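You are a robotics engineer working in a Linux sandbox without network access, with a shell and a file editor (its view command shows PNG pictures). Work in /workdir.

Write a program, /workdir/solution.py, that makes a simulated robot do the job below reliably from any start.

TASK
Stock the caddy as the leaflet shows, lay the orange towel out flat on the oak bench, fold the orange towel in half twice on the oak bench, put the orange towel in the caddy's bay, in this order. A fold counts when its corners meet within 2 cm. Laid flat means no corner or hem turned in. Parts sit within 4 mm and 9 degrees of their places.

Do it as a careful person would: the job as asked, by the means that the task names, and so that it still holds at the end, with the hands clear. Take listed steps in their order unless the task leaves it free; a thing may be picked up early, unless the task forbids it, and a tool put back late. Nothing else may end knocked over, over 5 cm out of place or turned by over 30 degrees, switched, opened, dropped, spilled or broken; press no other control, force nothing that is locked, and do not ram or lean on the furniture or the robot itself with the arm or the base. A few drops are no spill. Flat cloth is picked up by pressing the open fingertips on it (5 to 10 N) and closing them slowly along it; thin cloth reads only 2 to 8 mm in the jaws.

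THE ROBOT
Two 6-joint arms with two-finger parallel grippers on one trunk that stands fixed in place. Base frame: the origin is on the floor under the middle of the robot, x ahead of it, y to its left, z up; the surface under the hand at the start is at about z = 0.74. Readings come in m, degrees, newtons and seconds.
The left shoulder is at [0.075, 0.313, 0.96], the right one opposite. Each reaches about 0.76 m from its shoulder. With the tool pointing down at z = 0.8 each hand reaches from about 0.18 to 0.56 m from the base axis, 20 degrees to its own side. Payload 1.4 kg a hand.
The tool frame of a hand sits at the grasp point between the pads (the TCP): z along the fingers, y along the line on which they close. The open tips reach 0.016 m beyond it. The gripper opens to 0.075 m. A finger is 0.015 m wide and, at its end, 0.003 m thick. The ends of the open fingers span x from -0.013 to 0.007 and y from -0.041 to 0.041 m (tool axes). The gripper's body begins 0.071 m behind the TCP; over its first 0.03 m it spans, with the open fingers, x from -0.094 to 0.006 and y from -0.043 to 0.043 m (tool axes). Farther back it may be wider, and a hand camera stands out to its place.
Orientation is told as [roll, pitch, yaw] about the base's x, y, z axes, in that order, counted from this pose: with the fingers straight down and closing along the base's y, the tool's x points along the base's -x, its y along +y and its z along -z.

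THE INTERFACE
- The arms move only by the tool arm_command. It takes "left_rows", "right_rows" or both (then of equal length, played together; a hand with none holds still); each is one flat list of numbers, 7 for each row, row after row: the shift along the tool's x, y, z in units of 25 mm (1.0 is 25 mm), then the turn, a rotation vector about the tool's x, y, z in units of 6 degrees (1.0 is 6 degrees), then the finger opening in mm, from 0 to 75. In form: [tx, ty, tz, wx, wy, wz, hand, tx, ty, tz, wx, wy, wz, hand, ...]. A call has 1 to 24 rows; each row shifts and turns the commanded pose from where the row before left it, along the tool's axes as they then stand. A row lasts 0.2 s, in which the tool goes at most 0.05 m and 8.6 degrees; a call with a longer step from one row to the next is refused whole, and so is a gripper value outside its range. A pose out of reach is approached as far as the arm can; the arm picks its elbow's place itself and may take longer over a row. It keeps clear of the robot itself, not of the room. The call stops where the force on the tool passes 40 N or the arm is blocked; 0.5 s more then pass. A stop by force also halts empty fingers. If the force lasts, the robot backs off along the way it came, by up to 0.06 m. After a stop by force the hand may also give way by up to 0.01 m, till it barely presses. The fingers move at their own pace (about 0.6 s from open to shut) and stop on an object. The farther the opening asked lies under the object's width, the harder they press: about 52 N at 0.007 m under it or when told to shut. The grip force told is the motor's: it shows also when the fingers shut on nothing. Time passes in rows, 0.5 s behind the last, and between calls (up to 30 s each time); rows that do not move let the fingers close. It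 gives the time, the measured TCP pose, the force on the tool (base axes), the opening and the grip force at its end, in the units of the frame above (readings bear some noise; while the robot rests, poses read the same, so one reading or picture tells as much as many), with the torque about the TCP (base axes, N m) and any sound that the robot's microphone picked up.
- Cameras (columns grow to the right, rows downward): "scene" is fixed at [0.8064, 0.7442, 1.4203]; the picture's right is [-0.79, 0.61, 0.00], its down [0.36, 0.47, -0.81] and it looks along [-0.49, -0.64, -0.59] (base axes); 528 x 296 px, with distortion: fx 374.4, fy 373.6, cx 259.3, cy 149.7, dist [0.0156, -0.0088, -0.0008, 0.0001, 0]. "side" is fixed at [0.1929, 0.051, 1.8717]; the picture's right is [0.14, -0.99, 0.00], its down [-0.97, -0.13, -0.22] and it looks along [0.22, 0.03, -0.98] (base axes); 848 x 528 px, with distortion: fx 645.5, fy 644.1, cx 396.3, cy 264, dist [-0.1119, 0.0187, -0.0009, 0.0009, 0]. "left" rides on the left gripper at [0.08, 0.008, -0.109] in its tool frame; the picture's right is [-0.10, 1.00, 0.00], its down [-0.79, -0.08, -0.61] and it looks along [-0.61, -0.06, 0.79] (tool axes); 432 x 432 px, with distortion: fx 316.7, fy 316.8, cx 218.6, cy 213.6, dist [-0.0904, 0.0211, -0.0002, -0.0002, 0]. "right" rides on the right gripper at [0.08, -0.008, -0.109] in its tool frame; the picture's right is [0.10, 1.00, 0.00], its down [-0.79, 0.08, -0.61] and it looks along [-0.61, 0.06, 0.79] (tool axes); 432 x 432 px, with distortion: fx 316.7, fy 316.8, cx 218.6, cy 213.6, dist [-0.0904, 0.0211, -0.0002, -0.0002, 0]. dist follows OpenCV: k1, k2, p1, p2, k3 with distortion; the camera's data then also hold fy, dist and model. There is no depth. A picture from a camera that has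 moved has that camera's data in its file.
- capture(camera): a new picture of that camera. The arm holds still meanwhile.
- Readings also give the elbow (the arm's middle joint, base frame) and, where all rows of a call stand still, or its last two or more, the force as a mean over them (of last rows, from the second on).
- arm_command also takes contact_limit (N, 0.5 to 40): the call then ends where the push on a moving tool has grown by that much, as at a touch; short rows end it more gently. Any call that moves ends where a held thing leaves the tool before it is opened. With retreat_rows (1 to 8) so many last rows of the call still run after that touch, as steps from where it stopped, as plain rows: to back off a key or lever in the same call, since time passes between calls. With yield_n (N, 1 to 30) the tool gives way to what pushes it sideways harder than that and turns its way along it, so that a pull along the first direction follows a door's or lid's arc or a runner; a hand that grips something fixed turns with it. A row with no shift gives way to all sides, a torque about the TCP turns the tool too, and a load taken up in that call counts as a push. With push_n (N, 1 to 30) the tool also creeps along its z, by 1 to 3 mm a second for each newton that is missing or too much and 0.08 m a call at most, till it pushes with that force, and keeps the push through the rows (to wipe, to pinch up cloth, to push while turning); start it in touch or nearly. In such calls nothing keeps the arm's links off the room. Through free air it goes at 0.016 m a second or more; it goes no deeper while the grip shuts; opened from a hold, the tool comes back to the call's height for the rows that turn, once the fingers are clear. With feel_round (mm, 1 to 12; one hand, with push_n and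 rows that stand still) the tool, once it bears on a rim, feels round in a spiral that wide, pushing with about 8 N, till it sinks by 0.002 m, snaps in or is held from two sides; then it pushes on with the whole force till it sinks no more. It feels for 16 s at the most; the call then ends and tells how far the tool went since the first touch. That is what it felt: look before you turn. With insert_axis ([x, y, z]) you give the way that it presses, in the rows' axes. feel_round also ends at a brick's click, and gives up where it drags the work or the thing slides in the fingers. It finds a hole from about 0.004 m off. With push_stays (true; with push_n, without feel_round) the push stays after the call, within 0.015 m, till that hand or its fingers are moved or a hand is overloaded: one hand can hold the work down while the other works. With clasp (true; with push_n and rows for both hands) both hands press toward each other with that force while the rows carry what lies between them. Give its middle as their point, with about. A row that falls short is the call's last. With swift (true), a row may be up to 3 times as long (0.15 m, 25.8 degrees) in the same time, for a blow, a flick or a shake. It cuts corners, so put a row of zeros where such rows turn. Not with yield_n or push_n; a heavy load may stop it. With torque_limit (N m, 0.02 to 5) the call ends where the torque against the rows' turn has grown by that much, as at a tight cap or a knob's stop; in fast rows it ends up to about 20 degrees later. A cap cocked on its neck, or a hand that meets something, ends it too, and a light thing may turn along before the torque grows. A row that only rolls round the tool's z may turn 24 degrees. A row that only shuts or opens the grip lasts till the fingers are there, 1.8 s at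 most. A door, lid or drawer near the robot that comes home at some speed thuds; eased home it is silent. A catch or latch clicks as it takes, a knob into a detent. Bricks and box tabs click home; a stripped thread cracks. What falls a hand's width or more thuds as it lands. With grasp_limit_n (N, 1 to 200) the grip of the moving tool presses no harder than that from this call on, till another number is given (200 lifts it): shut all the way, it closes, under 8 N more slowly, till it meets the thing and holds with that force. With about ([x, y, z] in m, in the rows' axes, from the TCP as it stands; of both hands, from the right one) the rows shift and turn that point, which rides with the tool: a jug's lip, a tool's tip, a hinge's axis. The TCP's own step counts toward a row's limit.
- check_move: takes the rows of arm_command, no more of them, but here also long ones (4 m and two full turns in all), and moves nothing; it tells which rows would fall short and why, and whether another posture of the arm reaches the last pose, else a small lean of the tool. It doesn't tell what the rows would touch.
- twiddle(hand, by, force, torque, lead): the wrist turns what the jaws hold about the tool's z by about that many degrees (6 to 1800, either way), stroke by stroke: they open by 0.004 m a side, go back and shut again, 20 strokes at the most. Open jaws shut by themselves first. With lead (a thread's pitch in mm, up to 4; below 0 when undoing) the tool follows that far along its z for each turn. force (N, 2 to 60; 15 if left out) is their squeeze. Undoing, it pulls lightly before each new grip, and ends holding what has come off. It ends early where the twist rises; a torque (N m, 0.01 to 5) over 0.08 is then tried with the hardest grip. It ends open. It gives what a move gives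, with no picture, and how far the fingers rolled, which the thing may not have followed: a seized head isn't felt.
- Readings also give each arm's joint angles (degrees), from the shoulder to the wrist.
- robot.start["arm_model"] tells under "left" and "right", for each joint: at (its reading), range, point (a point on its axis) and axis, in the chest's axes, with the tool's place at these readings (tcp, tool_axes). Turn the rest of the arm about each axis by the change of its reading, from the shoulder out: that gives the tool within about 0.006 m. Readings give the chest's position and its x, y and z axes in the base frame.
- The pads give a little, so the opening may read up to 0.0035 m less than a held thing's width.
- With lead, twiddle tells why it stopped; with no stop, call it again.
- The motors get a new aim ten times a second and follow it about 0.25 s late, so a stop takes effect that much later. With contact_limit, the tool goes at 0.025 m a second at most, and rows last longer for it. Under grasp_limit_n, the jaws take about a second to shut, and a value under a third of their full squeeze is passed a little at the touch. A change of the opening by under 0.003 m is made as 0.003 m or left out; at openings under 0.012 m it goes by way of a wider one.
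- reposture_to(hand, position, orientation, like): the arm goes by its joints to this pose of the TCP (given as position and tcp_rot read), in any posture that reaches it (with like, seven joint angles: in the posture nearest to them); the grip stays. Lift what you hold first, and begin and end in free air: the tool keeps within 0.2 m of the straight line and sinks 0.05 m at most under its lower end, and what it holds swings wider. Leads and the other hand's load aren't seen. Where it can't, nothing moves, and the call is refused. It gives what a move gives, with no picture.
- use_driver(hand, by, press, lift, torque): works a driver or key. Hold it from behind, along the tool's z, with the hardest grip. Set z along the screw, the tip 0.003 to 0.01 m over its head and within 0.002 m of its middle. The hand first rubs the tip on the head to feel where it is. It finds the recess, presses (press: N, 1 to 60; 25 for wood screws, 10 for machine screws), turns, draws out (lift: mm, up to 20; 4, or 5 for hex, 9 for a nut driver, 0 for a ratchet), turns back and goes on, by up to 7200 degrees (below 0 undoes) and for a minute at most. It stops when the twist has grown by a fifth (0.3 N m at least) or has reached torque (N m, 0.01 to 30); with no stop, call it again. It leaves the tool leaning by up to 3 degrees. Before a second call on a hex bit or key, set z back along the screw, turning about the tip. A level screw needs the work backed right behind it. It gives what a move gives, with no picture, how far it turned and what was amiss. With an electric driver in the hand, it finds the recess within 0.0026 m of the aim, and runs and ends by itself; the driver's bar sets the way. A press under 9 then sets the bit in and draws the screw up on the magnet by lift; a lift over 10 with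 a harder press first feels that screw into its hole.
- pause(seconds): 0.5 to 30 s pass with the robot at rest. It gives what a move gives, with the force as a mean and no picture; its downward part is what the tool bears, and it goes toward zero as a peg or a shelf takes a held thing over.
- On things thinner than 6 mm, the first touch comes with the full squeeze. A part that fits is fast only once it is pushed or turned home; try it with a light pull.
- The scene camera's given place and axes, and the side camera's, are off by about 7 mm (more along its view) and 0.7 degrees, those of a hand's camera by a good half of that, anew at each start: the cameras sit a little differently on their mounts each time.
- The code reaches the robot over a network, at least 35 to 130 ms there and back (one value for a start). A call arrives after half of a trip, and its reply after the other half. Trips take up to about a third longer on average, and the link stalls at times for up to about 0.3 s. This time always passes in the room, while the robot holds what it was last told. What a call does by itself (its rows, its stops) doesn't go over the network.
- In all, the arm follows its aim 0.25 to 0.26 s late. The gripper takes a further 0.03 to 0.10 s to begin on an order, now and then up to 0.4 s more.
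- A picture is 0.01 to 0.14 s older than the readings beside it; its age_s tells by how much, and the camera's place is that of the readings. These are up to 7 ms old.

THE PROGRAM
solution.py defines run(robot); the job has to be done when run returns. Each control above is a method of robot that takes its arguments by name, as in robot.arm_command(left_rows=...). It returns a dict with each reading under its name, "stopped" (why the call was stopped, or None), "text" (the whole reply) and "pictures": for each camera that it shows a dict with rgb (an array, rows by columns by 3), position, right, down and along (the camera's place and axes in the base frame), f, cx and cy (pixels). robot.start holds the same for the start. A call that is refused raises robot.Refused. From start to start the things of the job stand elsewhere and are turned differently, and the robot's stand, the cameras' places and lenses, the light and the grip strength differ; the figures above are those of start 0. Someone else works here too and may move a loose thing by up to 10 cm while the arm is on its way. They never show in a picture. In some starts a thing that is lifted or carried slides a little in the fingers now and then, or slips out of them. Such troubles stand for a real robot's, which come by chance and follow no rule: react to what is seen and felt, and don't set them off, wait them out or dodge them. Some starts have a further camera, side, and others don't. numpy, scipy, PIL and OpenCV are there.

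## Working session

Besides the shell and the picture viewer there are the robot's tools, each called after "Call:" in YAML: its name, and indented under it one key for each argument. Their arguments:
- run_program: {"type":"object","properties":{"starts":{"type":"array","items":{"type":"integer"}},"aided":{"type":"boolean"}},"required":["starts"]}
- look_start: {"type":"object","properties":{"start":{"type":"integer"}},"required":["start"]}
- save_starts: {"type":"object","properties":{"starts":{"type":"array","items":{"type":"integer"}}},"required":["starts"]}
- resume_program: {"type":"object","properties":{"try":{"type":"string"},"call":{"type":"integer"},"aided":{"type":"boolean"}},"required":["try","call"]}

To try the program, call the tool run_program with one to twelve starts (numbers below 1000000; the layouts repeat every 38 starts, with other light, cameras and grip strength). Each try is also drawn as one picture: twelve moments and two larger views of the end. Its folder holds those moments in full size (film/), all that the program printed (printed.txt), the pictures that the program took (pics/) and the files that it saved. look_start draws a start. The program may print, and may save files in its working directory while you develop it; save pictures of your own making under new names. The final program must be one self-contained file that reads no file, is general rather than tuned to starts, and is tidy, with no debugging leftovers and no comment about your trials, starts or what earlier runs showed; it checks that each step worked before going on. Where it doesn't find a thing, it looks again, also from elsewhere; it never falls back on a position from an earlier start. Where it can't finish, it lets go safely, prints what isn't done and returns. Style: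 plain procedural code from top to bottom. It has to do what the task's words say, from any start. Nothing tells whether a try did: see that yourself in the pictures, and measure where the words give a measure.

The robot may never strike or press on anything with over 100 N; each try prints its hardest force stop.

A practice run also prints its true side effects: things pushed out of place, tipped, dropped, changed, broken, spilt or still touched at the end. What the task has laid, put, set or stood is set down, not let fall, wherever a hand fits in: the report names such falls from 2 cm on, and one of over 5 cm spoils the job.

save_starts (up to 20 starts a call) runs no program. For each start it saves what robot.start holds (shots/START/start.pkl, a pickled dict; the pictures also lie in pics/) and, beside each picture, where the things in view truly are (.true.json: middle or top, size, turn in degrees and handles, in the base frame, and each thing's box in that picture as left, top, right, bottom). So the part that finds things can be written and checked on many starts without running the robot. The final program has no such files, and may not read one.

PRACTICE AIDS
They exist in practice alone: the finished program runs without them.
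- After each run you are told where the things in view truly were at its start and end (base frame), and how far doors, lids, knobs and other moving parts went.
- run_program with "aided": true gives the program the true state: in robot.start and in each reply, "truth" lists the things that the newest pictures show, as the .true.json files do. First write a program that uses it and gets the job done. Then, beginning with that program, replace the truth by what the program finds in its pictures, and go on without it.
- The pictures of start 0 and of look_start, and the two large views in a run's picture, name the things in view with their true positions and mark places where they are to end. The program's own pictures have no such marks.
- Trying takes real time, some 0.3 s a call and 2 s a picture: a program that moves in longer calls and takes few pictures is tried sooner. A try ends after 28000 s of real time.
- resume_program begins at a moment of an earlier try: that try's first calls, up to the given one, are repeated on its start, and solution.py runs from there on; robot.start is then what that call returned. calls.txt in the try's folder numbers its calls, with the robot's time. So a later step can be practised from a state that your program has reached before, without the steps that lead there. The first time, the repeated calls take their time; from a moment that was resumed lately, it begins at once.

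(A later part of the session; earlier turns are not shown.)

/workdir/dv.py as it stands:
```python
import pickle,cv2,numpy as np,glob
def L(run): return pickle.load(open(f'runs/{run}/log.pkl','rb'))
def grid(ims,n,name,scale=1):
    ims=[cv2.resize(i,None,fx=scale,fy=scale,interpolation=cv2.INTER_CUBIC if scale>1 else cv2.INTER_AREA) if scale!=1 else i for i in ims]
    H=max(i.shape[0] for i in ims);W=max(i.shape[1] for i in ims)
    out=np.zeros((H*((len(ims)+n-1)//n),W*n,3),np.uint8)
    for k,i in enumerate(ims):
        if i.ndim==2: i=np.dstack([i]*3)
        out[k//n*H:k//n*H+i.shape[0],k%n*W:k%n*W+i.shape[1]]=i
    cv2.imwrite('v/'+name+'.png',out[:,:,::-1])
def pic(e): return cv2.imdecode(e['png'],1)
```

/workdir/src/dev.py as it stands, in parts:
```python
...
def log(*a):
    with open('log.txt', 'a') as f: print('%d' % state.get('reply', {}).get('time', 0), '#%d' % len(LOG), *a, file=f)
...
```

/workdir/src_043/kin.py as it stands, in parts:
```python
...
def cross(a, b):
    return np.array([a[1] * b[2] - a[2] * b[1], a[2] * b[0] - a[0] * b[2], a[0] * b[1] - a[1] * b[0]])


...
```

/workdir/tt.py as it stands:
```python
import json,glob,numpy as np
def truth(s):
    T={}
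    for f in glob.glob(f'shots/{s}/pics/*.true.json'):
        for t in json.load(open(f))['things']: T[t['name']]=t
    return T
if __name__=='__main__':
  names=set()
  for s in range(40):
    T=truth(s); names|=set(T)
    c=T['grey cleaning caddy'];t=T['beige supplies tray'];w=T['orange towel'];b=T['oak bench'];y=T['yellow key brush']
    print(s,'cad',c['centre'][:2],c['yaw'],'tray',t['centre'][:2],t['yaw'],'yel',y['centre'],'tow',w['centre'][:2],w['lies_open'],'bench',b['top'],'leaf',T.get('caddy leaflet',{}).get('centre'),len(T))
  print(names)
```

```bash
cd /workdir; cat t23.py; for s in 266 271 292 269 273; do echo == $s; awk '/ stow /{c=1} c' runs/043_start$s/log.txt | grep -v "nudge\|travel\|station" | awk '/PACKET/{n++} {print} /TOWEL end/{exit}' | grep -E "stow|pressed|closed| t |TOWEL|NOT|body" | cut -c1-175 | sed 's/head pan.*//; s/stops so far.*//' | tail -16; done
```

```text
from dv import *
import sys
# run:k for hand views, run:tag:cam for snaps
ims=[]
for a in sys.argv[3:]:
    p=a.split(':'); D=L(p[0])
    if len(p)==2: im=pic(D['log'][int(p[1])])
    else:
        im=cv2.imdecode([s for s in D['snaps'] if s[0]==p[1] and s[1]==p[2]][int(p[3]) if len(p)>3 else 0][2],1)
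        if p[2]=='side': im=im[60:492,210:642]
        else: im=cv2.resize(im[20:296,110:386],(432,432),interpolation=cv2.INTER_CUBIC)
    ims.append(im)
grid(ims,int(sys.argv[1]),'a',float(sys.argv[2]))
== 266
1668 #171 stow 10.9 [ 0.352  0.03   0.746  0.971 18.    10.065] [ 0.98 -0.18  0.  ] [ 0.416 -0.352  0.77  79.634 18.     0.   ] [18.0, 18.0, 18.0, 18.0, 18.0, 18.0]
1685 #171 pressed right [ 1.3 -1.6  1.   0.6  0.7 -0.9] [0.4, -0.4, 12.9] 
1689 #171 move r 20 t [0.3579 0.0443 0.7708] [36.9 31.5 57.1] 20.4 stopped in row 15 (right hand): the force on the tool passed its limit at 40 N (the readings are from after 
1692 #171 move r 6 t [0.3582 0.0414 0.7634] [34.3 38.3 47.6] 13.7  
1693 #171 closed right [ 6.4 19.2  2.2 -1.   0.5 18.5] [-1.3, -5.0, 17.9] 0.0137 scoop 32 1.0 
1694 #171 TOWEL 3pinched [[306, 24, 796], [316, 9, 772], [318, 19, 763], [303, 71, 822]] 0.22 0.822 
1698 #171 move r 13 t [0.3441 0.0786 0.9159] [ -7.   -1.5 -17.4] 12.3  
1698 #171 TOWEL 3up [[281, 57, 938], [286, 37, 918], [287, 46, 908], [285, 108, 955]] 0.1 0.955 
1708 #171 move r 43 t [ 0.3893 -0.3525  0.9611] [-6.5 -3.6  8.3] 11.8  
1715 #171 move r 30 t [ 0.4057 -0.3682  0.7989] [ -9.8 -15.7  12.1] 11.8  
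1715 #171 TOWEL 3down [[421, -435, 813], [433, -435, 803], [429, -429, 796], [371, -427, 841]] 0.18 0.841 
1717 #171 move r 9 t [ 0.426  -0.3881  0.8103] [ -9.6 -13.4  11.4] 73.9  
1729 #174 TOWEL end [[457, -458, 766], [470, -461, 761], [461, -455, 749], [435, -464, 772]] 0.27 0.781 
== 271
1671 #158 stow 9.7 [ 0.338 -0.021  0.746 -1.165 12.    10.065] [ 0.38 -0.93  0.  ] [ 0.503 -0.367  0.77  22.257 12.     0.   ] [12.0, 12.0, 12.0, 12.0, 12.0, 12.0]
1690 #158 pressed right [ 2.2 -0.3  0.2  1.   0.1 -0.3] [1.6, 3.0, 10.2] 
1694 #158 move r 20 t [ 0.3434 -0.016   0.7666] [27.9 15.6 44.7] 19.8 stopped in row 15 (right hand): the force on the tool passed its limit at 40 N (the readings are from aft
1698 #158 move r 8 t [ 0.3447 -0.017   0.7624] [25.4 25.  33.1] 15.0  
1698 #158 closed right [ 4.8 12.2  1.3 -1.3 -0.9 18.3] [-0.7, -4.6, 16.2] 0.015 scoop 32 1.0 
1701 #158 TOWEL 3pinched [[292, -39, 800], [290, -44, 783], [298, -41, 751], [275, -30, 797]] 0.21 0.815 
1704 #158 move r 13 t [0.3389 0.0288 0.9174] [ -2.1   0.1 -15.8] 11.6  
1704 #158 TOWEL 3up [[274, 8, 946], [286, -18, 909], [280, -7, 902], [257, 22, 936]] 0.1 0.955 
1712 #158 move r 34 t [ 0.4837 -0.3519  0.9583] [-13.   -4.1   5.6] 11.6  
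1720 #158 move r 31 t [ 0.4917 -0.3818  0.7959] [-12.6 -15.5   9.2] 11.6  
1720 #158 TOWEL 3down [[440, -425, 825], [464, -445, 783], [462, -440, 778], [419, -420, 816]] 0.19 0.831 
1723 #158 move r 9 t [ 0.4902 -0.4278  0.8086] [-12.2 -15.9  12.7] 73.9  
1736 #161 TOWEL end [[430, -478, 760], [426, -481, 754], [450, -473, 749], [401, -459, 773]] 0.26 0.803 
== 292
1562 #163 stow 11.9 [ 0.34  -0.079  0.746  1.391 12.    10.065] [ 0.03 -1.    0.  ] [ 0.405 -0.465  0.77   1.969 12.     0.   ] [12.0, 12.0, 12.0, 12.0, 12.0, 12.0]
1580 #163 pressed right [ 2.  -0.3  0.3  0.4 -0.2 -0.5] [-0.4, 1.3, 12.5] 
1585 #163 move r 20 t [ 0.3454 -0.0584  0.7633] [29.5 23.9 34.8] 12.4  
1585 #163 closed right [ 3.8 29.2  2.4 -1.  -1.1 20.5] [-1.2, -5.5, 16.9] 0.0124 scoop 32 1.0 
1587 #163 TOWEL 3pinched [[307, -90, 765], [306, -94, 781], [298, -90, 800], [277, -72, 806]] 0.21 0.811 
1590 #163 move r 13 t [ 0.3413 -0.0258  0.9303] [ 1.3  3.4 -2.9] 11.5  
1590 #163 TOWEL 3up [[293, -66, 919], [288, -67, 934], [277, -57, 947], [259, -21, 956]] 0.09 0.958 
1596 #163 move r 23 t [ 0.4026 -0.4415  0.9597] [-2.9  3.9  7. ] 11.5  
1603 #163 move r 31 t [ 0.404  -0.4678  0.7963] [-2.2 -2.4  9.6] 11.5  
1603 #163 TOWEL 3down [[349, -506, 779], [350, -508, 801], [342, -499, 817], [322, -472, 824]] 0.2 0.827 
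1606 #163 move r 9 t [ 0.4032 -0.5031  0.8066] [-1.8 -3.8 10.3] 73.6  
1617 #166 TOWEL end [[338, -525, 749], [335, -544, 755], [332, -536, 761], [320, -521, 770]] 0.27 0.779 
== 269
1665 #168 stow 8.0 [ 0.344 -0.085  0.746  3.368 12.    10.065] [-0.99 -0.16  0.  ] [  0.303  -0.274   0.77  -80.769  12.      0.   ] [12.0, 12.0, 12.0, 12.0, 12.0, 12.0]
1681 #168 pressed right [-0.3 -3.5 -2.6  0.3 -0.3 -1.1] [0.7, 1.3, 12.4] 
1685 #168 move r 20 t [ 0.3466 -0.0858  0.7637] [28.6  4.8 36.1] 16.6 stopped in row 15 (right hand): the force on the tool passed its limit at 40 N (the readings are from aft
1689 #168 move r 6 t [ 0.3457 -0.0862  0.7577] [25.9 23.8 26.8] 16.1  
1689 #168 closed right [ 0.   6.  -3.6 -2.3 -1.3 16.7] [-0.4, -5.3, 17.8] 0.0159 scoop 32 1.0 
1691 #168 TOWEL 3pinched [[303, -122, 766], [306, -113, 754], [267, -93, 791], [295, -122, 763]] 0.23 0.802 
1694 #168 move r 13 t [ 0.3407 -0.0375  0.9217] [ -1.6  -2.8 -11.4] 14.5  
1694 #168 TOWEL 3up [[286, -78, 916], [291, -72, 908], [257, -15, 939], [279, -76, 913]] 0.1 0.95 
1698 #168 move r 14 t [ 0.3171 -0.2743  0.9532] [-5.6 -1.8  0.5] 13.6  
1705 #168 move r 31 t [ 0.2977 -0.283   0.7871] [-5.2 -7.3  0.5] 13.3  
1705 #168 TOWEL 3down [[249, -236, 792], [244, -251, 756], [290, -202, 806], [256, -223, 793]] 0.23 0.821 
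1708 #168 move r 9 t [ 0.2609 -0.2939  0.7918] [-6.6 -6.1  4.7] 73.8  
1720 #171 TOWEL end [[225, -228, 754], [236, -235, 749], [237, -215, 767], [231, -218, 752]] 0.28 0.776 
== 273
1577 #169 move r 20 t [ 0.3403 -0.0767  0.7626] [30.2 22.8 32.6] 9.8  
1578 #169 closed right [ 4.6 26.   1.7 -1.2 -0.3 19.8] [-1.4, -5.7, 17.2] 0.0098 scoop 32 1.0 
1582 #169 move r 9 t [ 0.3446 -0.1011  0.7766] [-0.1 -6.6 -2.2] 74.2  
1605 #173 TOWEL seen [[268, -118, 766], [272, -110, 743], [274, -121, 747], [269, -129, 753]] 0.27 0.768 
1612 #175 stow 11.6 [ 0.345 -0.094  0.746  4.143 12.    10.065] [-0.45 -0.89  0.  ] [  0.491  -0.422   0.77  -27.021  12.      0.   ] [12.0, 12.0, 12.0, 12.0, 12.0, 12.0]
1626 #175 pressed right [-0.6 -2.1 -1.6 -0.2 -0.3 -1.1] [0.5, 1.1, 14.0] 
1631 #175 move r 20 t [ 0.3486 -0.0784  0.7581] [28.4 19.  28.7] 14.0  
1632 #175 closed right [ 1.6 23.5 -3.1 -1.   0.  18.4] [-0.3, -4.9, 16.4] 0.014 scoop 32 1.0 
1634 #175 TOWEL 3pinched [[278, -71, 819], [304, -107, 743], [302, -112, 765], [305, -118, 770]] 0.21 0.82 
1637 #175 move r 13 t [ 0.3414 -0.0434  0.9319] [-1.7  0.8 -1.3] 12.3  
1637 #175 TOWEL 3up [[267, -28, 969], [327, -96, 889], [282, -84, 924], [285, -90, 931]] 0.1 0.969 
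1645 #175 move r 32 t [ 0.5003 -0.4056  0.9548] [-1.1 -0.3  2.2] 12.3  
1653 #175 move r 31 t [ 0.4907 -0.4259  0.792 ] [-1.6 -2.9  5.3] 12.3  
1653 #175 TOWEL 3down [[440, -369, 827], [433, -449, 749], [418, -436, 785], [420, -443, 791]] 0.21 0.828 
1655 #175 move r 9 t [ 0.4755 -0.4582  0.7969] [-1.7 -4.3  4.9] 74.2  
1669 #178 TOWEL end [[398, -441, 771], [397, -441, 749], [394, -450, 753], [391, -455, 761]] 0.27 0.774 
```

```bash
cd /workdir; grep " survey " runs/043_start275/log.txt | rev | cut -c1-60 | rev; for f in runs/04[123]_start*/log.txt; do grep " survey " $f | awk '{printf "%s:%.3f ", $4, $NF}'; done; echo; cat src/bench.py; sed -n '/^def survey/,/^def begin/p' src/survey.py
```

```text
0:0.212 1:0.164 2:0.208 3:0.160 8:0.164 9:0.304 13:0.160 16:0.208 18:0.256 20:0.304 22:0.256 24:0.208 1:0.160 2:0.212 4:0.304 6:0.184 9:0.304 11:0.160 14:0.208 19:0.212 21:0.208 28:0.164 35:0.256 37:0.304 0:0.208 3:0.164 5:0.256 7:0.212 8:0.164 9:0.220 12:0.208 16:0.212 22:0.256 26:0.208 30:0.160 37:0.300 


# ---------------------------------------------------------------- the bench, the tray and the leaflet

CELL = 0.004
MAP_X, MAP_Y = np.arange(0.12, 0.92, CELL), np.arange(-0.68, 0.68, CELL)
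MAP_POINTS = np.stack(np.broadcast_arrays(MAP_X[:, None], MAP_Y[None, :], BENCH_Z), -1)
TRAY_HALF, TRAY_TOP = np.array([0.135, 0.08]), 0.753
LEAFLET_HALF, LEAFLET_TOP, LEAFLET_SLOPE = 0.21, 0.265, math.radians(63)


def share_of(views, colour, points):
    """For each point the share of views that show this colour there, and the number of views that show the point."""
    hits, seen = 0.0, 0.0
    for view in views:
        pixels = project(view, points)
        clear = sample(view["clear"], pixels) > 0.99
        hits, seen = hits + clear * sample(colour_mask(view, colour), pixels), seen + clear
    return hits / np.maximum(seen, 1), seen


def best_place(views, marks, xs, ys, yaws):
    """The level place and yaw at which marks, rows of (colour, own points, weight), best show their colours."""
    steps = np.array([xs[1] - xs[0], ys[1] - ys[0], yaws[1] - yaws[0]])
    for _ in range(3):
        places = np.stack(np.meshgrid(xs, ys, yaws, indexing="ij"), -1).reshape(-1, 3)
        turn = np.exp(1j * np.radians(places[:, 2:]))
        score = 0.0
        for colour, own, weight in marks:
            flat = (places[:, :1] + 1j * places[:, 1:2]) + turn * (own[:, 0] + 1j * own[:, 1])
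            share, seen = share_of(views, colour, np.stack(np.broadcast_arrays(flat.real, flat.imag, BENCH_Z + own[:, 2]), -1))
            score = score + weight * np.where(seen > 0, share, 0.3).mean(1)
        best = places[np.argmax(score)]
        steps = steps / 2.5
        xs, ys, yaws = (best[k] + steps[k] * np.arange(-3, 4) for k in range(3))
    return {"at": np.array([best[0], best[1], BENCH_Z]), "axes": rot(UP * math.radians(best[2])), "score": float(score.max())}


def rim_points(half, z):
    along = np.linspace(-0.9, 0.9, 7)
    return np.array([[s * half[0], a * half[1], z] for s in (-1, 1) for a in along[1::2]] + [[a * half[0], s * half[1], z] for s in (-1, 1) for a in along])


def find_tray(views, near):
    marks = [("beige", rim_points(TRAY_HALF - 0.014, 0.004), 0.6), ("beige", rim_points(TRAY_HALF - 0.03, 0.004), 0.4),
             ("beige", rim_points(TRAY_HALF + 0.008, 0.008), -0.6), ("oak", rim_points(TRAY_HALF - 0.003, 0.011), -0.5)]
    span = np.arange(-0.12, 0.121, 0.02)
    tray = best_place(views, marks, near[0] + span, near[1] + span, np.arange(-90, 90, 10.0))
    return tray if tray["score"] > 0.25 else None


def find_leaflet(views):
    """The leaning leaflet, by the middle of its foot edge; its own x points behind it."""
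    def face(up, across):
        return np.array([[u * math.cos(LEAFLET_SLOPE), a, u * math.sin(LEAFLET_SLOPE)] for u in up for a in across])

    width = np.linspace(-0.2, 0.2, 11)
    before = np.array([[x, a, 0] for x in (-0.006, -0.025) for a in width])
    marks = [("paper", face((0.006, 0.025), width), 1.0), ("paper", before, -1.0),
             ("paper", face((0.01, 0.04, 0.08), (-0.203, 0.203)), 0.4), ("paper", face((0.005, 0.02), (-0.22, 0.22)), -0.4), ("oak", before, 0.5)]
    leaflet = best_place(views, marks, np.arange(0.44, 0.84, 0.02), np.arange(-0.4, 0.41, 0.04), np.arange(-30, 31, 6.0))
    return leaflet if leaflet["score"] > 0.7 else None


def find_front_edge(views):
    """The x at which the bench begins."""
    oak, seen = share_of(views, "oak", MAP_POINTS[:, np.abs(MAP_Y) < 0.35])
    rows = np.where(seen > 0, (oak > 0.3) - 0.45, 0.0).mean(1)
    rows[(seen > 0).mean(1) < 0.15] = -0.01
    gains = [rows[k:k + 6].sum() - rows[max(0, k - 6):k].sum() for k in range(len(MAP_X) // 3)]
    return float(MAP_X[np.argmax(gains)])


def find_left_end(views, front):
    """The y up to which the bench is seen to go on."""
    oak, seen = share_of(views, "oak", MAP_POINTS[(MAP_X > front + 0.02) & (MAP_X < front + 0.5)])
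    return float(MAP_Y[((oak > 0.5).sum(0) > 0.4 * (seen > 0).sum(0) + 10) | (MAP_Y < 0)].max())
def survey():
    """Looks the bench over, finds everything and calibrates the arms. False if it finds no caddy or no supply."""
    views = look_over(OUTLOOKS)
    for hand in OTHER:
        state["gains"][hand] = oak_gains([view["rgb"] for view in views if view["hand"] == hand])
    for view in views:
        balance(view, state["gains"][view["hand"]])
    for outlook in [None] + MORE_OUTLOOKS:
        views += look_over([outlook]) if outlook else []
        for hand in OTHER:
            tips = find_fingertips([view for view in views if view["hand"] == hand])
            if tips is not None:
                state["tips"][hand] = tips
        calibrate()
        for view in views:
            place_view(view)
        first_sightings(views)
        if len(state["tips"]) == 2 and "caddy" in state["things"] and sum(name in state["things"] for name in SUPPLIES) >= 5:
            break
    if "caddy" not in state["things"] or not any(name in state["things"] for name in SUPPLIES):
        return False
    note_fixtures(views)
    state["slack"], state["berth"] = 1.5, 0.045
    park("right")
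    middle = np.median([state["things"][name]["at"] for name in SUPPLIES if name in state["things"]], axis=0) + 0.04 * UP
    views += [look_at("left", middle, *way) for way in ((-70, 0, 0.33), (0, 0, 0.3), (70, 0, 0.33), (0, 30, 0.36))]
    park("left")
    rings = np.mean([hole_of(name) for name in SUPPLIES], axis=0)
    views += [look_at("right", rings, *way) for way in ((-65, 0, 0.25), (0, 35, 0.27), (65, 0, 0.25), (0, 0, 0.24))]
    park("right")
    views = [view for view in views if view]
    for hand in OTHER:
        tips = find_fingertips([view for view in views if view["hand"] == hand])
        state["tips"][hand] = state["tips"][hand] if tips is None else tips
    first_sightings(views)
    note_fixtures(views)
    state["sightings"] = []
    for name in SUPPLIES:
        if name in state["things"]:
            state["things"][name] = upright(state["things"][name])
    for view in views:
        for name in ("caddy",) + SUPPLIES:
            seen = spot(view, name, 0.5, False)
            if seen:
                record(view, seen, 0.015)
    calibrate()
    for view in views:
        place_view(view)
    note_fixtures(views)
    state["berth"] = 0.025
    return True


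def note_fixtures(views):
    """Finds the leaflet, the tray, the bench's front edge and the heap of the towel."""
    supplies = [state["things"][name]["at"] for name in SUPPLIES if name in state["things"]]
    for name, thing in (("leaflet", find_leaflet(views)), ("tray", find_tray(views, np.median(supplies, axis=0)))):
        if thing:
            state["things"][name] = dict(thing, name=name)
    state["front"] = find_front_edge(views)
    state["left end"] = find_left_end(views, state["front"])
    note_heap(views)


def towel_mask(views):
    orange = ndimage.binary_opening(share_of(views, "orange", MAP_POINTS + 0.003 * UP)[0] > 0.4, iterations=2)
    labels, count = ndimage.label(ndimage.binary_closing(orange, iterations=2))
    return ndimage.binary_fill_holes(labels == 1 + np.argmax(np.bincount(labels.ravel())[1:])) if count else None


def note_heap(views):
    mask = towel_mask(views)
    if mask is not None:
        (x, y), size, turn = cv2.minAreaRect((MAP_POINTS[mask][:, :2] * 1000).astype(np.float32))
        state["things"]["towel"] = {"name": "towel", "at": np.array([x / 1000, y / 1000, BENCH_Z]), "axes": rot(UP * math.radians(turn)),
                                    "half": np.array(size) / 2000, "top": BENCH_Z + 0.055}


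def begin(robot):bash: rev: command not found
bash: rev: command not found
```

```bash
cd /workdir; python t23.py 4 0.9 043_start266:3pinched:scene 043_start266:3up:scene 043_start266:3down:scene 043_start266:end:scene 043_start271:3pinched:scene 043_start271:3up:scene 043_start271:3down:scene 043_start271:end:scene 043_start292:3pinched:scene 043_start292:3up:scene 043_start292:3down:scene 043_start292:end:scene; cat dv.py | head -40
```

```text
import pickle,cv2,numpy as np,glob
def L(run): return pickle.load(open(f'runs/{run}/log.pkl','rb'))
def grid(ims,n,name,scale=1):
    ims=[cv2.resize(i,None,fx=scale,fy=scale,interpolation=cv2.INTER_CUBIC if scale>1 else cv2.INTER_AREA) if scale!=1 else i for i in ims]
    H=max(i.shape[0] for i in ims);W=max(i.shape[1] for i in ims)
    out=np.zeros((H*((len(ims)+n-1)//n),W*n,3),np.uint8)
    for k,i in enumerate(ims):
        if i.ndim==2: i=np.dstack([i]*3)
        out[k//n*H:k//n*H+i.shape[0],k%n*W:k%n*W+i.shape[1]]=i
    cv2.imwrite('v/'+name+'.png',out[:,:,::-1])
def pic(e): return cv2.imdecode(e['png'],1)
```

View /workdir/v/a.png

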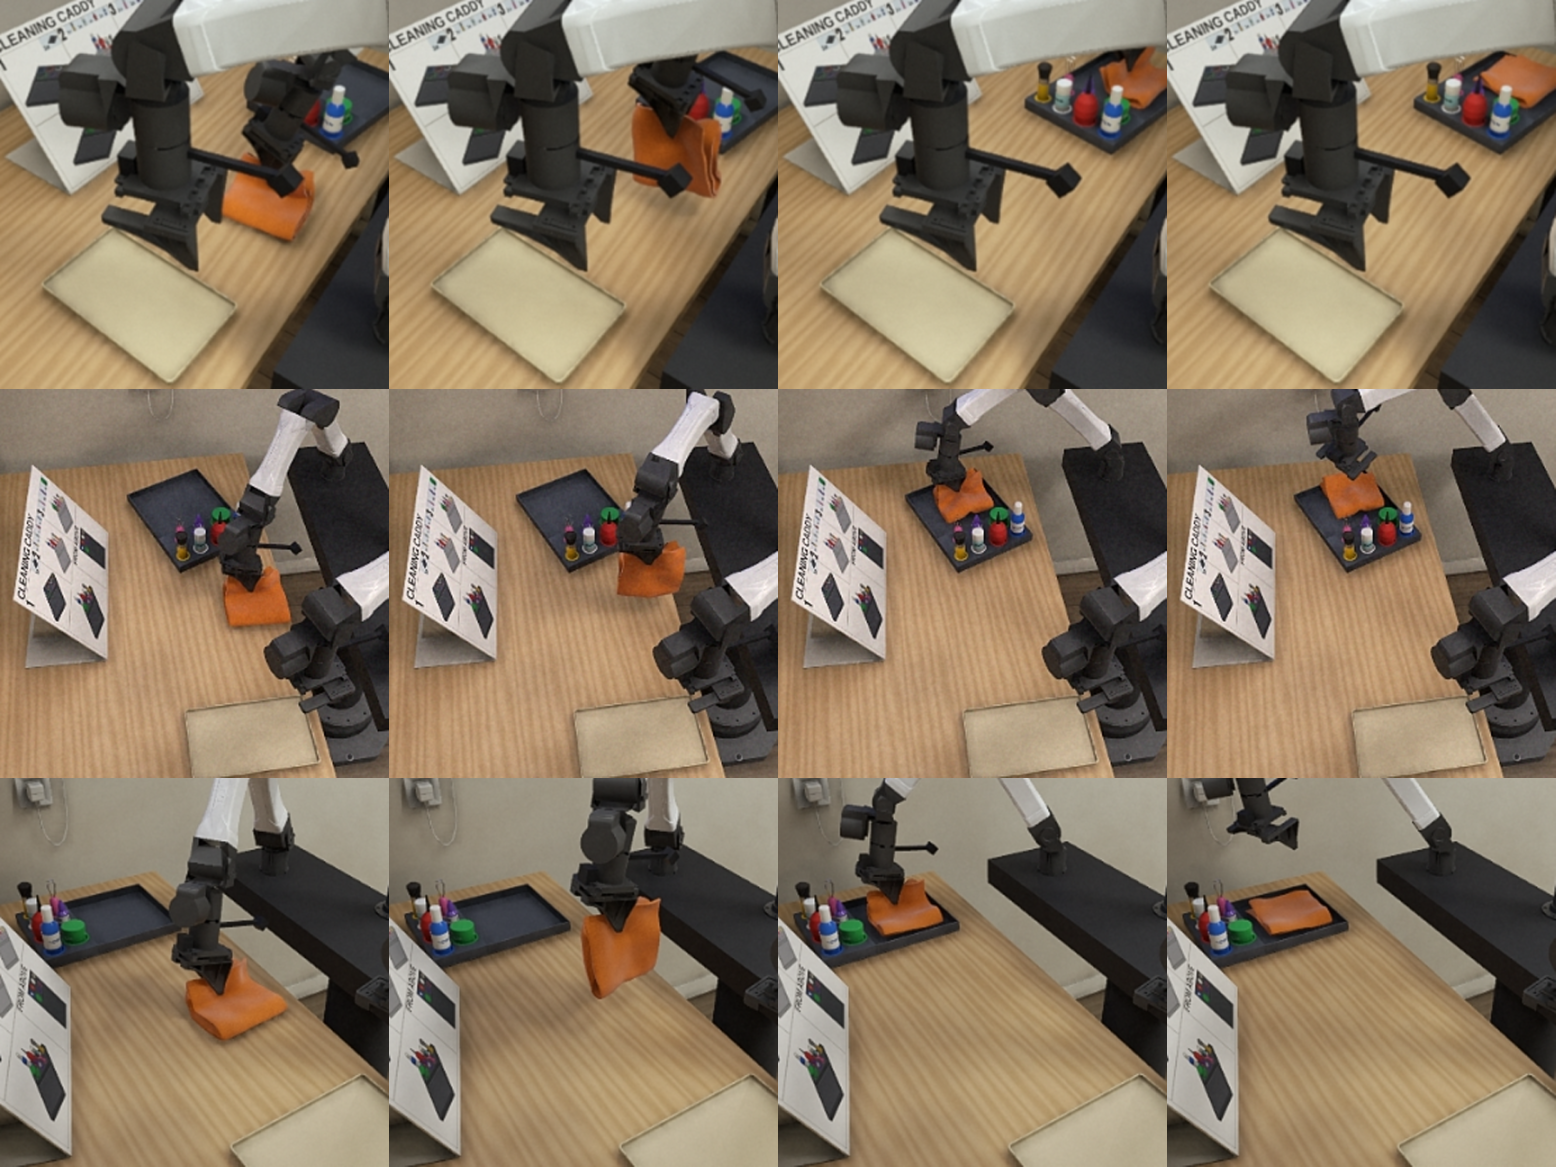

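```bash
cd /workdir; cat > t87.py <<'E'
import sys,re,glob,json,numpy as np
np.set_printoptions(suppress=True,linewidth=250)
def C(l): return np.array(json.loads(re.search(r'\[\[.*?\]\]',l).group(0)),float)
def V(l): return [np.array(v.split(),float) for v in re.findall(r'\[([-\d. ]+)\]',l)]
S=lambda c:np.linalg.norm(c[:,None,:2]-c[None,:,:2],axis=2).max()
for run in sys.argv[1:]:
  for f in sorted(glob.glob('runs/%s_start*/log.txt'%run)):
    st=None; n=0
    for l in open(f):
        w=l.split()
        if len(w)<4: continue
        if w[2]=='fold2': n=0
        if w[2]=='stow' and l.count('[')>=3: st={}; before=last; o=np.argsort(before[:,2]); hold,way,end=V(l)[:3]; n+=1; fs=0
        elif w[2]=='move' and st is not None: mv=V(l); wd=float(re.findall(r'\] (-?[\d.]+)',l)[-1]); fs+='stopped' in l
        elif w[2]=='closed' and st is not None: closed=V(l)[0]
        elif w[2]=='TOWEL':
            last=C(l)
            if st is not None:
                st[w[3]]=(last[o],mv,wd)
                if w[3]=='end' and '3down' in st:
                    side=np.cross([0,0,1],way)
                    up,m,wd=st['3up']; d,m2,wd2=st['3down']; e=last[o]
                    print(f[5:8],f[14:17],'n%d fs%d'%(n,fs),'%2d>%2d'%(S(before),S(last)),'w%.1f'%wd2,'cl',closed[1:3].round(),'up z',(up[:,2]-m[0][2]*1000+16).round(),'y',(up[:,1]-m[0][1]*1000).round(),'| err',np.array([m2[1]@way,m2[1]@side,m2[1][2]]).round(),'down a',((d-m2[0]*1000)@way).round(),'z',(d[:,2]-746).round(),'| end a',((e-m2[0]*1000)@way).round(),'s',((e-m2[0]*1000)@side).round(), 'b',-(before[o,1]-before[:,1].mean()).round())
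                if w[3] in('end','seen'): st=None
E
python t87.py 042 043
```

```text
042 230 n3 fs1 14>17 w14.5 cl [ 0. -2.] up z [ 3.  8. 29. 43.] y [-43. -46. -36. -21.] | err [ 2. -3.  2.] down a [42. 48. 34. 22.] z [30. 35. 63. 69.] | end a [51. 65. 59. 54.] s [-86. -79. -70. -78.] b [-4.  2.  6. -4.]
042 232 n3 fs1 15>20 w11.2 cl [ 9. -4.] up z [ 0. 20. 28. 52.] y [-30. -44. -41.  -7.] | err [ -1. -13.   6.] down a [ 18.  23.  14. -26.] z [20. 54. 64. 85.] | end a [60. 73. 67. 55.] s [-78. -83. -89. -92.] b [-8.  6.  6. -4.]
042 237 n3 fs1 16>13 w12.9 cl [ 8. -5.] up z [ 6. 11. 19. 41.] y [-24. -14. -10.  18.] | err [  5. -12.  -2.] down a [41. 30. 30.  1.] z [20. 39. 50. 73.] | end a [48. 57. 60. 47.] s [-90. -83. -88. -88.] b [-2.  7.  4. -9.]
042 239 n2 fs1 29>35 w11.9 cl [ 8. -4.] up z [-0.  6. 10. 52.] y [-29.  -6. -31.   6.] | err [ -9. -10.  10.] down a [11. -1. 23.  5.] z [24. 39. 40. 73.] | end a [61. 54. 56. 35.] s [-74. -81. -89. -99.] b [ 5. -4.  8. -8.]
042 249 n3 fs2 18>24 w13.2 cl [11. -1.] up z [19. 30. 34. 50.] y [-40. -41. -32.  22.] | err [ 6. -9.  3.] down a [ 41.  41.  34. -16.] z [41. 57. 62. 82.] | end a [60. 74. 63. 55.] s [-85. -77. -84. -91.] b [-1.  5.  4. -8.]
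042 249 n3 fs1 18>16 w13.5 cl [ 4. -2.] up z [ 4. 16. 24. 48.] y [-25. -24. -23.   3.] | err [  3. -11.   1.] down a [31. 28. 27.  0.] z [28. 45. 54. 80.] | end a [46. 59. 58. 51.] s [-85. -75. -74. -75.] b [-8.  5.  4. -0.]
042 256 n1 fs1 17>37 w29.6 cl [ 6. -3.] up z [-137.    8.   17.   14.] y [-70. -34. -32.  38.] | err [27. 21.  7.] down a [30. 45. 50. 31.] z [44. 30. 21. 41.] | end a [30. 51. 56. 37.] s [-130. -123. -103. -107.] b [-4.  4.  8. -8.]
042 256 n1 fs0 14>32 w12.2 cl [23. -4.] up z [ 6.  7. 33. 51.] y [-49. -50. -46.  21.] | err [3. 6. 5.] down a [55. 55. 40.  9.] z [34. 40. 69. 77.] | end a [75. 89. 71. 59.] s [-65. -62. -78. -74.] b [-2.  5.  5. -7.]
043 266 n1 fs1 12>35 w11.8 cl [19.  2.] up z [ 8. 18. 38. 55.] y [-33. -42. -22.  29.] | err [ -7. -17.  12.] down a [ 34.  39.  27. -23.] z [50. 57. 67. 95.] | end a [70. 80. 66. 46.] s [-75. -79. -79. -89.] b [-5.  2.  7. -4.]
043 269 n1 fs1 18>20 w13.3 cl [ 6. -4.] up z [ 2. 10.  7. 33.] y [-34. -40. -38.  22.] | err [6. 6. 0.] down a [48. 41. 32. -5.] z [10. 46. 47. 60.] | end a [53. 63. 56. 49.] s [-57. -66. -75. -77.] b [ 0.  5.  3. -9.]
043 271 n1 fs1 16>50 w11.6 cl [12.  1.] up z [ 1.  8. 45. 35.] y [-36. -47. -21.  -7.] | err [ 10. -18.   9.] down a [43. 48. 21.  8.] z [32. 37. 79. 70.] | end a [69. 67. 66. 37.] s [ -73.  -99.  -94. -114.] b [-5.  1.  9. -4.]
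043 273 n2 fs0 19>15 w12.3 cl [24. -3.] up z [-27.   8.  15.  53.] y [-53. -41. -47.  15.] | err [ 3. -0.  5.] down a [ 47.  42.  47. -28.] z [ 3. 39. 45. 81.] | end a [56. 65. 71. 55.] s [-77. -75. -76. -76.] b [-10.   2.  10.  -2.]
043 292 n1 fs0 14>27 w11.5 cl [29.  2.] up z [ 5. 20. 33. 42.] y [-40. -41. -31.   5.] | err [ 2. -2. 10.] down a [37. 39. 29.  2.] z [33. 55. 71. 78.] | end a [55. 74. 66. 51.] s [-68. -71. -74. -86.] b [-4. -1.  8. -4.]
```

```bash
cd /workdir; cat t77.py | head -30; python - <<'E'
import pickle,cv2,numpy as np
from dv import *
D=L('043_start275'); print(D['state']['front'], len(D['log']))
grid([pic(e) for e in D['log'][:16]],6,'a',0.55)
E
```

```text
exec(open('lib2.py').read())
import tt,sys,os,time
def scene(s):
    D=load('012_start1'); T=tt.truth(s); th={}
    state['unknowns']={h:np.zeros(19) for h in OTHER}; state['stocked']=[]; state['refused']={h:[] for h in OTHER}
    for n in SUPPLIES: th[n]=standing(n,np.array(T[NM[n]]['centre'])-UP*HEIGHTS[n]/2)
    c=T[NM['caddy']]; th['caddy']=dict(name='caddy',at=np.array([*c['centre'][:2],CADDY_TOP]),axes=rot(UP*np.radians(c['yaw'])))
    c=T[NM['tray']]; th['tray']=dict(name='tray',at=np.array([*c['centre'][:2],BENCH_Z]),axes=rot(UP*np.radians(c['yaw'])))
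    c=T[NM['towel']]; th['towel']=dict(name='towel',at=np.array([c['centre'][0]+.011,c['centre'][1]-.008,BENCH_Z]),axes=rot(UP*.238),half=np.array([.108,.113]),top=.795)
    if os.path.exists(f'runs/012_start{s}') and s!=10: th['leaflet']=L(f'012_start{s}')['state']['things']['leaflet']
    elif 'caddy leaflet' in T:
        c=T['caddy leaflet']; A=rot(UP*np.radians(c['yaw']+90)); th['leaflet']=dict(name='leaflet',at=np.array([*c['centre'][:2],BENCH_Z])-0.0965*A[:,0],axes=A)
    state['things']=th; state['front']=T['oak bench']['top'][0]-0.39
if os.environ.get("NT"): to_trunk=lambda p:1
if 1:
  for s in map(int,sys.argv[1:]):
    scene(s); o=[]; t0=time.time()
    for n in SUPPLIES:
        at,hole=state['things'][n]['at'],hole_of(n)-0.022*UP; best=(-99,0,0,0)
        for place in handover_spots(n)[:3]:
            a=plan_grip('left',n,at,place); b=plan_grip('right',n,place,hole)
            if min(a[0],b[0])>best[0]: best=(min(a[0],b[0]),a[0],b[0],math.degrees(math.asin(-b[1][0][1][2,0])))
            if best[0]>4: break
        o.append('%s %.0f/%.0f@%.0f'%(n[:2],*best[1:])); state['stocked'].append(n); place_stocked()
    print(s,'L' if 'leaflet' in state['things'] else '-',' '.join(o),'%.0fs'%(time.time()-t0),flush=True)
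0.22000000000000008 53
```

View /workdir/v/a.png

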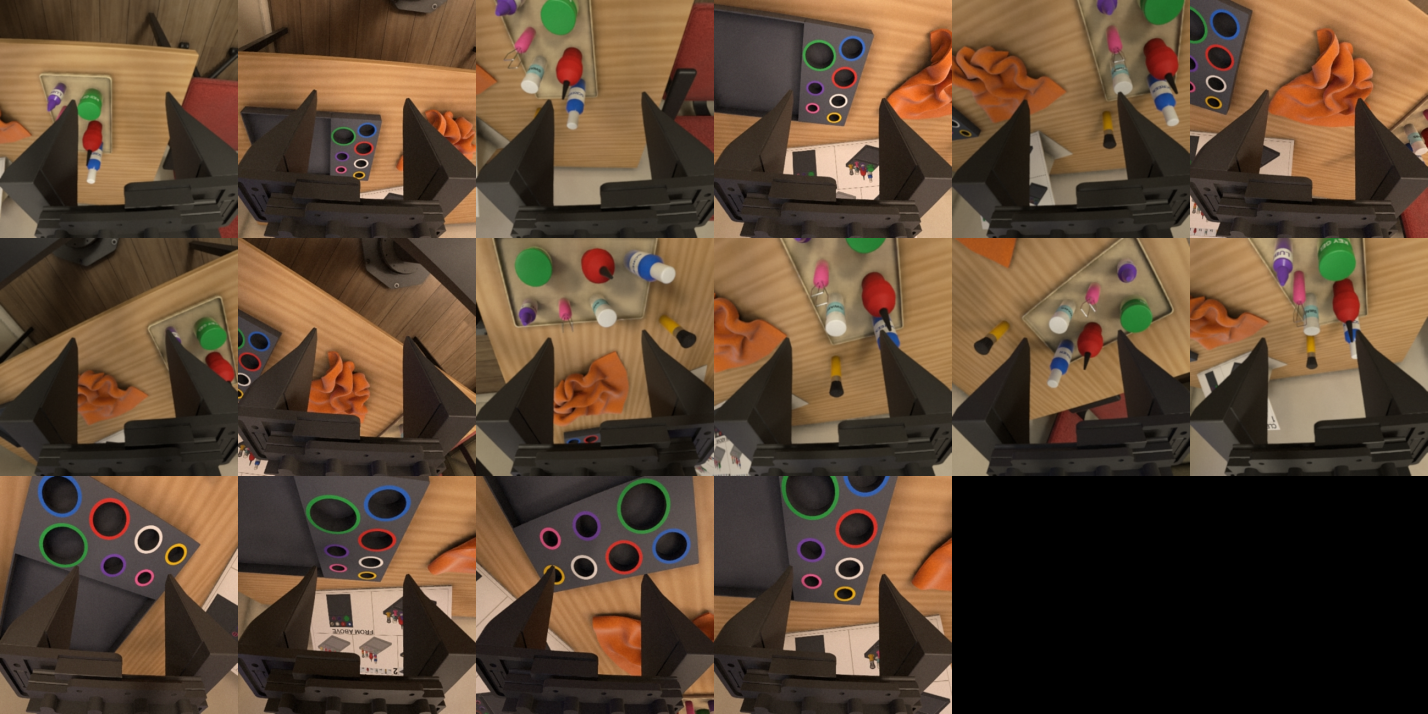

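```bash
cd /workdir; cat src/see.py; cat lib2.py | head -40; python - <<'E'
import tt
for s in range(38):
    T=tt.truth(s); c=T['beige supplies tray']['centre']; y=T['yellow key brush']['centre']; print(s,round(T['oak bench']['top'][0]-0.39,2),c[:2],y[:2],T['grey cleaning caddy']['centre'][:2]) if c[1]>0.33 else 0
E
```

```text
# ---------------------------------------------------------------- colours
# Pictures are balanced so that oak has one standard tint. Ranges: hue (OpenCV), saturation, value.

OAK_TINT = np.array([1.0, 0.79, 0.56])
COLOURS = {"blue": (100, 121, 90, 255, 35, 255), "red": (178.5, 7, 135, 255, 35, 255),
           "yellow": (17, 33, 170, 255, 60, 255), "green": (40, 85, 90, 255, 30, 255),
           "purple": (123, 152, 75, 255, 30, 255), "pink": (156, 178.5, 85, 255, 55, 255),
           "teal": (50, 104, 14, 88, 55, 255), "white": (0, 180, 0, 54, 125, 255),
           "black": (0, 180, 0, 255, 0, 66), "oak": (12, 19, 95, 150, 90, 255),
           "beige": (13, 23, 58, 93, 70, 255), "paper": (0, 180, 0, 57, 100, 255)}


def oak_gains(pictures):
    """Channel gains that give the oak in these pictures the standard tint."""
    pixels = np.concatenate([p[:int(0.4 * len(p)):3, ::3].reshape(-1, 3) for p in pictures])
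    hue, saturation, value = cv2.cvtColor(pixels[None], cv2.COLOR_RGB2HSV)[0].T
    oak = pixels[(hue >= 11) & (hue <= 22) & (saturation > 80) & (saturation < 165) & (value > 100) & (value < 250)].astype(float)
    if len(oak) < 200:
        return np.ones(3)
    return OAK_TINT / np.median(oak / oak[:, :1], axis=0)


def balance(view, gains):
    view["colour"] = cv2.GaussianBlur(view["rgb"].astype(np.float32), (0, 0), 0.6) * gains.astype(np.float32)
    view["hsv"] = cv2.cvtColor(view["colour"] / 255.0, cv2.COLOR_RGB2HSV) * np.float32([0.5, 255, 255])
    view["masks"] = {}


def towel_colour(view):
    """Where the picture shows the towel's orange, also with its sheen or overexposed. Oak in the shade comes near it."""
    red, green, blue = np.moveaxis(view["colour"] + 1, -1, 0)
    warm, deep = np.log(red / green), np.log(green / blue)
    least = np.where((view["rgb"][..., 0] > 232) & (deep > 0.47), 0.24, np.clip(0.17 + 0.45 * deep, 0.31, 0.47)) + np.interp(red, (70, 150), (0.14, 0))
    return ((warm > least) & (warm < 0.5 + 0.6 * deep) & (warm < 1.05) & (deep > 0.16) & (red > 40)).astype(np.float32)


def colour_mask(view, colour):
    if colour == "orange" and colour not in view["masks"]:
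        view["masks"][colour] = towel_colour(view)
    if colour not in view["masks"]:
        h0, h1, s0, s1, v0, v1 = COLOURS[colour]
        hue, saturation, value = np.moveaxis(view["hsv"], -1, 0)
        tinted = (hue >= h0) & (hue <= h1) if h0 < h1 else (hue >= h0) | (hue <= h1)
        mask = tinted & (saturation >= s0) & (saturation <= s1) & (value >= v0) & (np.minimum(value, 255) <= v1)
        view["masks"][colour] = mask.astype(np.float32)
    return view["masks"][colour]


# ---------------------------------------------------------------- shapes of the things
# Each supply is a turned shape: rows of height, radius (mm) and the colour of the band that ends there.

PROFILES = {
import pickle
src=''.join(open(f).read() for f in ('src/kin.py','src/cam.py','src/see.py','prof.py','src/see2.py','src/cal.py','src/bench.py','src/move.py','src/survey.py','src/stock.py'))
import os
if os.path.exists('src/towel.py'): src+=open('src/towel.py').read()
open('/tmp/all.py','w').write(src)
exec(compile(src,'/tmp/all.py','exec'))
from dv import *
NM=dict(blue='blue screen spray',red='red air blower',white='white swab tube',yellow='yellow key brush',green='green gel tub',purple='purple lube bottle',pink='pink keycap puller',caddy='grey cleaning caddy',towel='orange towel',tray='beige supplies tray')
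np.set_printoptions(suppress=True,linewidth=200,legacy='1.25')
def log(*a): pass
def truth_of(t): return ''
def load(run):
    D=L(run); state.clear(); state.update(D['state']); return D['log']
def vw(e):
    v=dict(e,rgb=pic(e)); balance(v,state['gains'][e['hand']]); state['unknowns']=dict(e['unknowns']); state['things']=dict(e['things']); place_view(v); return v
def tr(e,n): return next((t for t in e['truth'] or [] if t['name']==NM[n]),None)
def draw(v,things,z=2):
    im=cv2.resize(np.clip(v['colour']*(0.6+0.4*v['clear'][...,None]),0,255).astype(np.uint8),None,fx=z,fy=z,interpolation=cv2.INTER_CUBIC)
    for t in things:
        own=(ring_edges() if t['name']=='caddy' else supply_edges(t,v['t']))[0]
        for o,c in ((own,(255,0,255)),(t.get('edges',[own[:0]])[0],(0,255,0))):
            for q in project(v,t['at']+o@t['axes'].T): cv2.circle(im,(int((q[0]+.5)*z*4-2),int((q[1]+.5)*z*4-2)),3,c,-1,cv2.LINE_AA,2)
    return im
0 0.22 [0.418, 0.387] [0.605, 0.29] [0.407, -0.29]
1 0.17 [0.336, 0.336] [0.633, 0.315] [0.46, -0.345]
2 0.22 [0.396, 0.332] [0.512, 0.277] [0.507, -0.415]
4 0.32 [0.483, 0.334] [0.763, 0.344] [0.535, -0.339]
6 0.17 [0.364, 0.378] [0.494, 0.276] [0.451, -0.374]
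7 0.22 [0.386, 0.349] [0.624, 0.342] [0.446, -0.377]
12 0.27 [0.429, 0.382] [0.64, 0.346] [0.472, -0.315]
13 0.17 [0.325, 0.388] [0.537, 0.329] [0.524, -0.368]
14 0.22 [0.413, 0.355] [0.632, 0.297] [0.444, -0.334]
18 0.27 [0.447, 0.367] [0.569, 0.294] [0.511, -0.36]
22 0.27 [0.442, 0.346] [0.602, 0.348] [0.439, -0.261]
28 0.17 [0.355, 0.344] [0.491, 0.222] [0.369, -0.373]
31 0.17 [0.351, 0.345] [0.635, 0.346] [0.466, -0.382]
33 0.27 [0.429, 0.334] [0.627, 0.285] [0.497, -0.355]
34 0.27 [0.441, 0.336] [0.592, 0.292] [0.469, -0.28]
```

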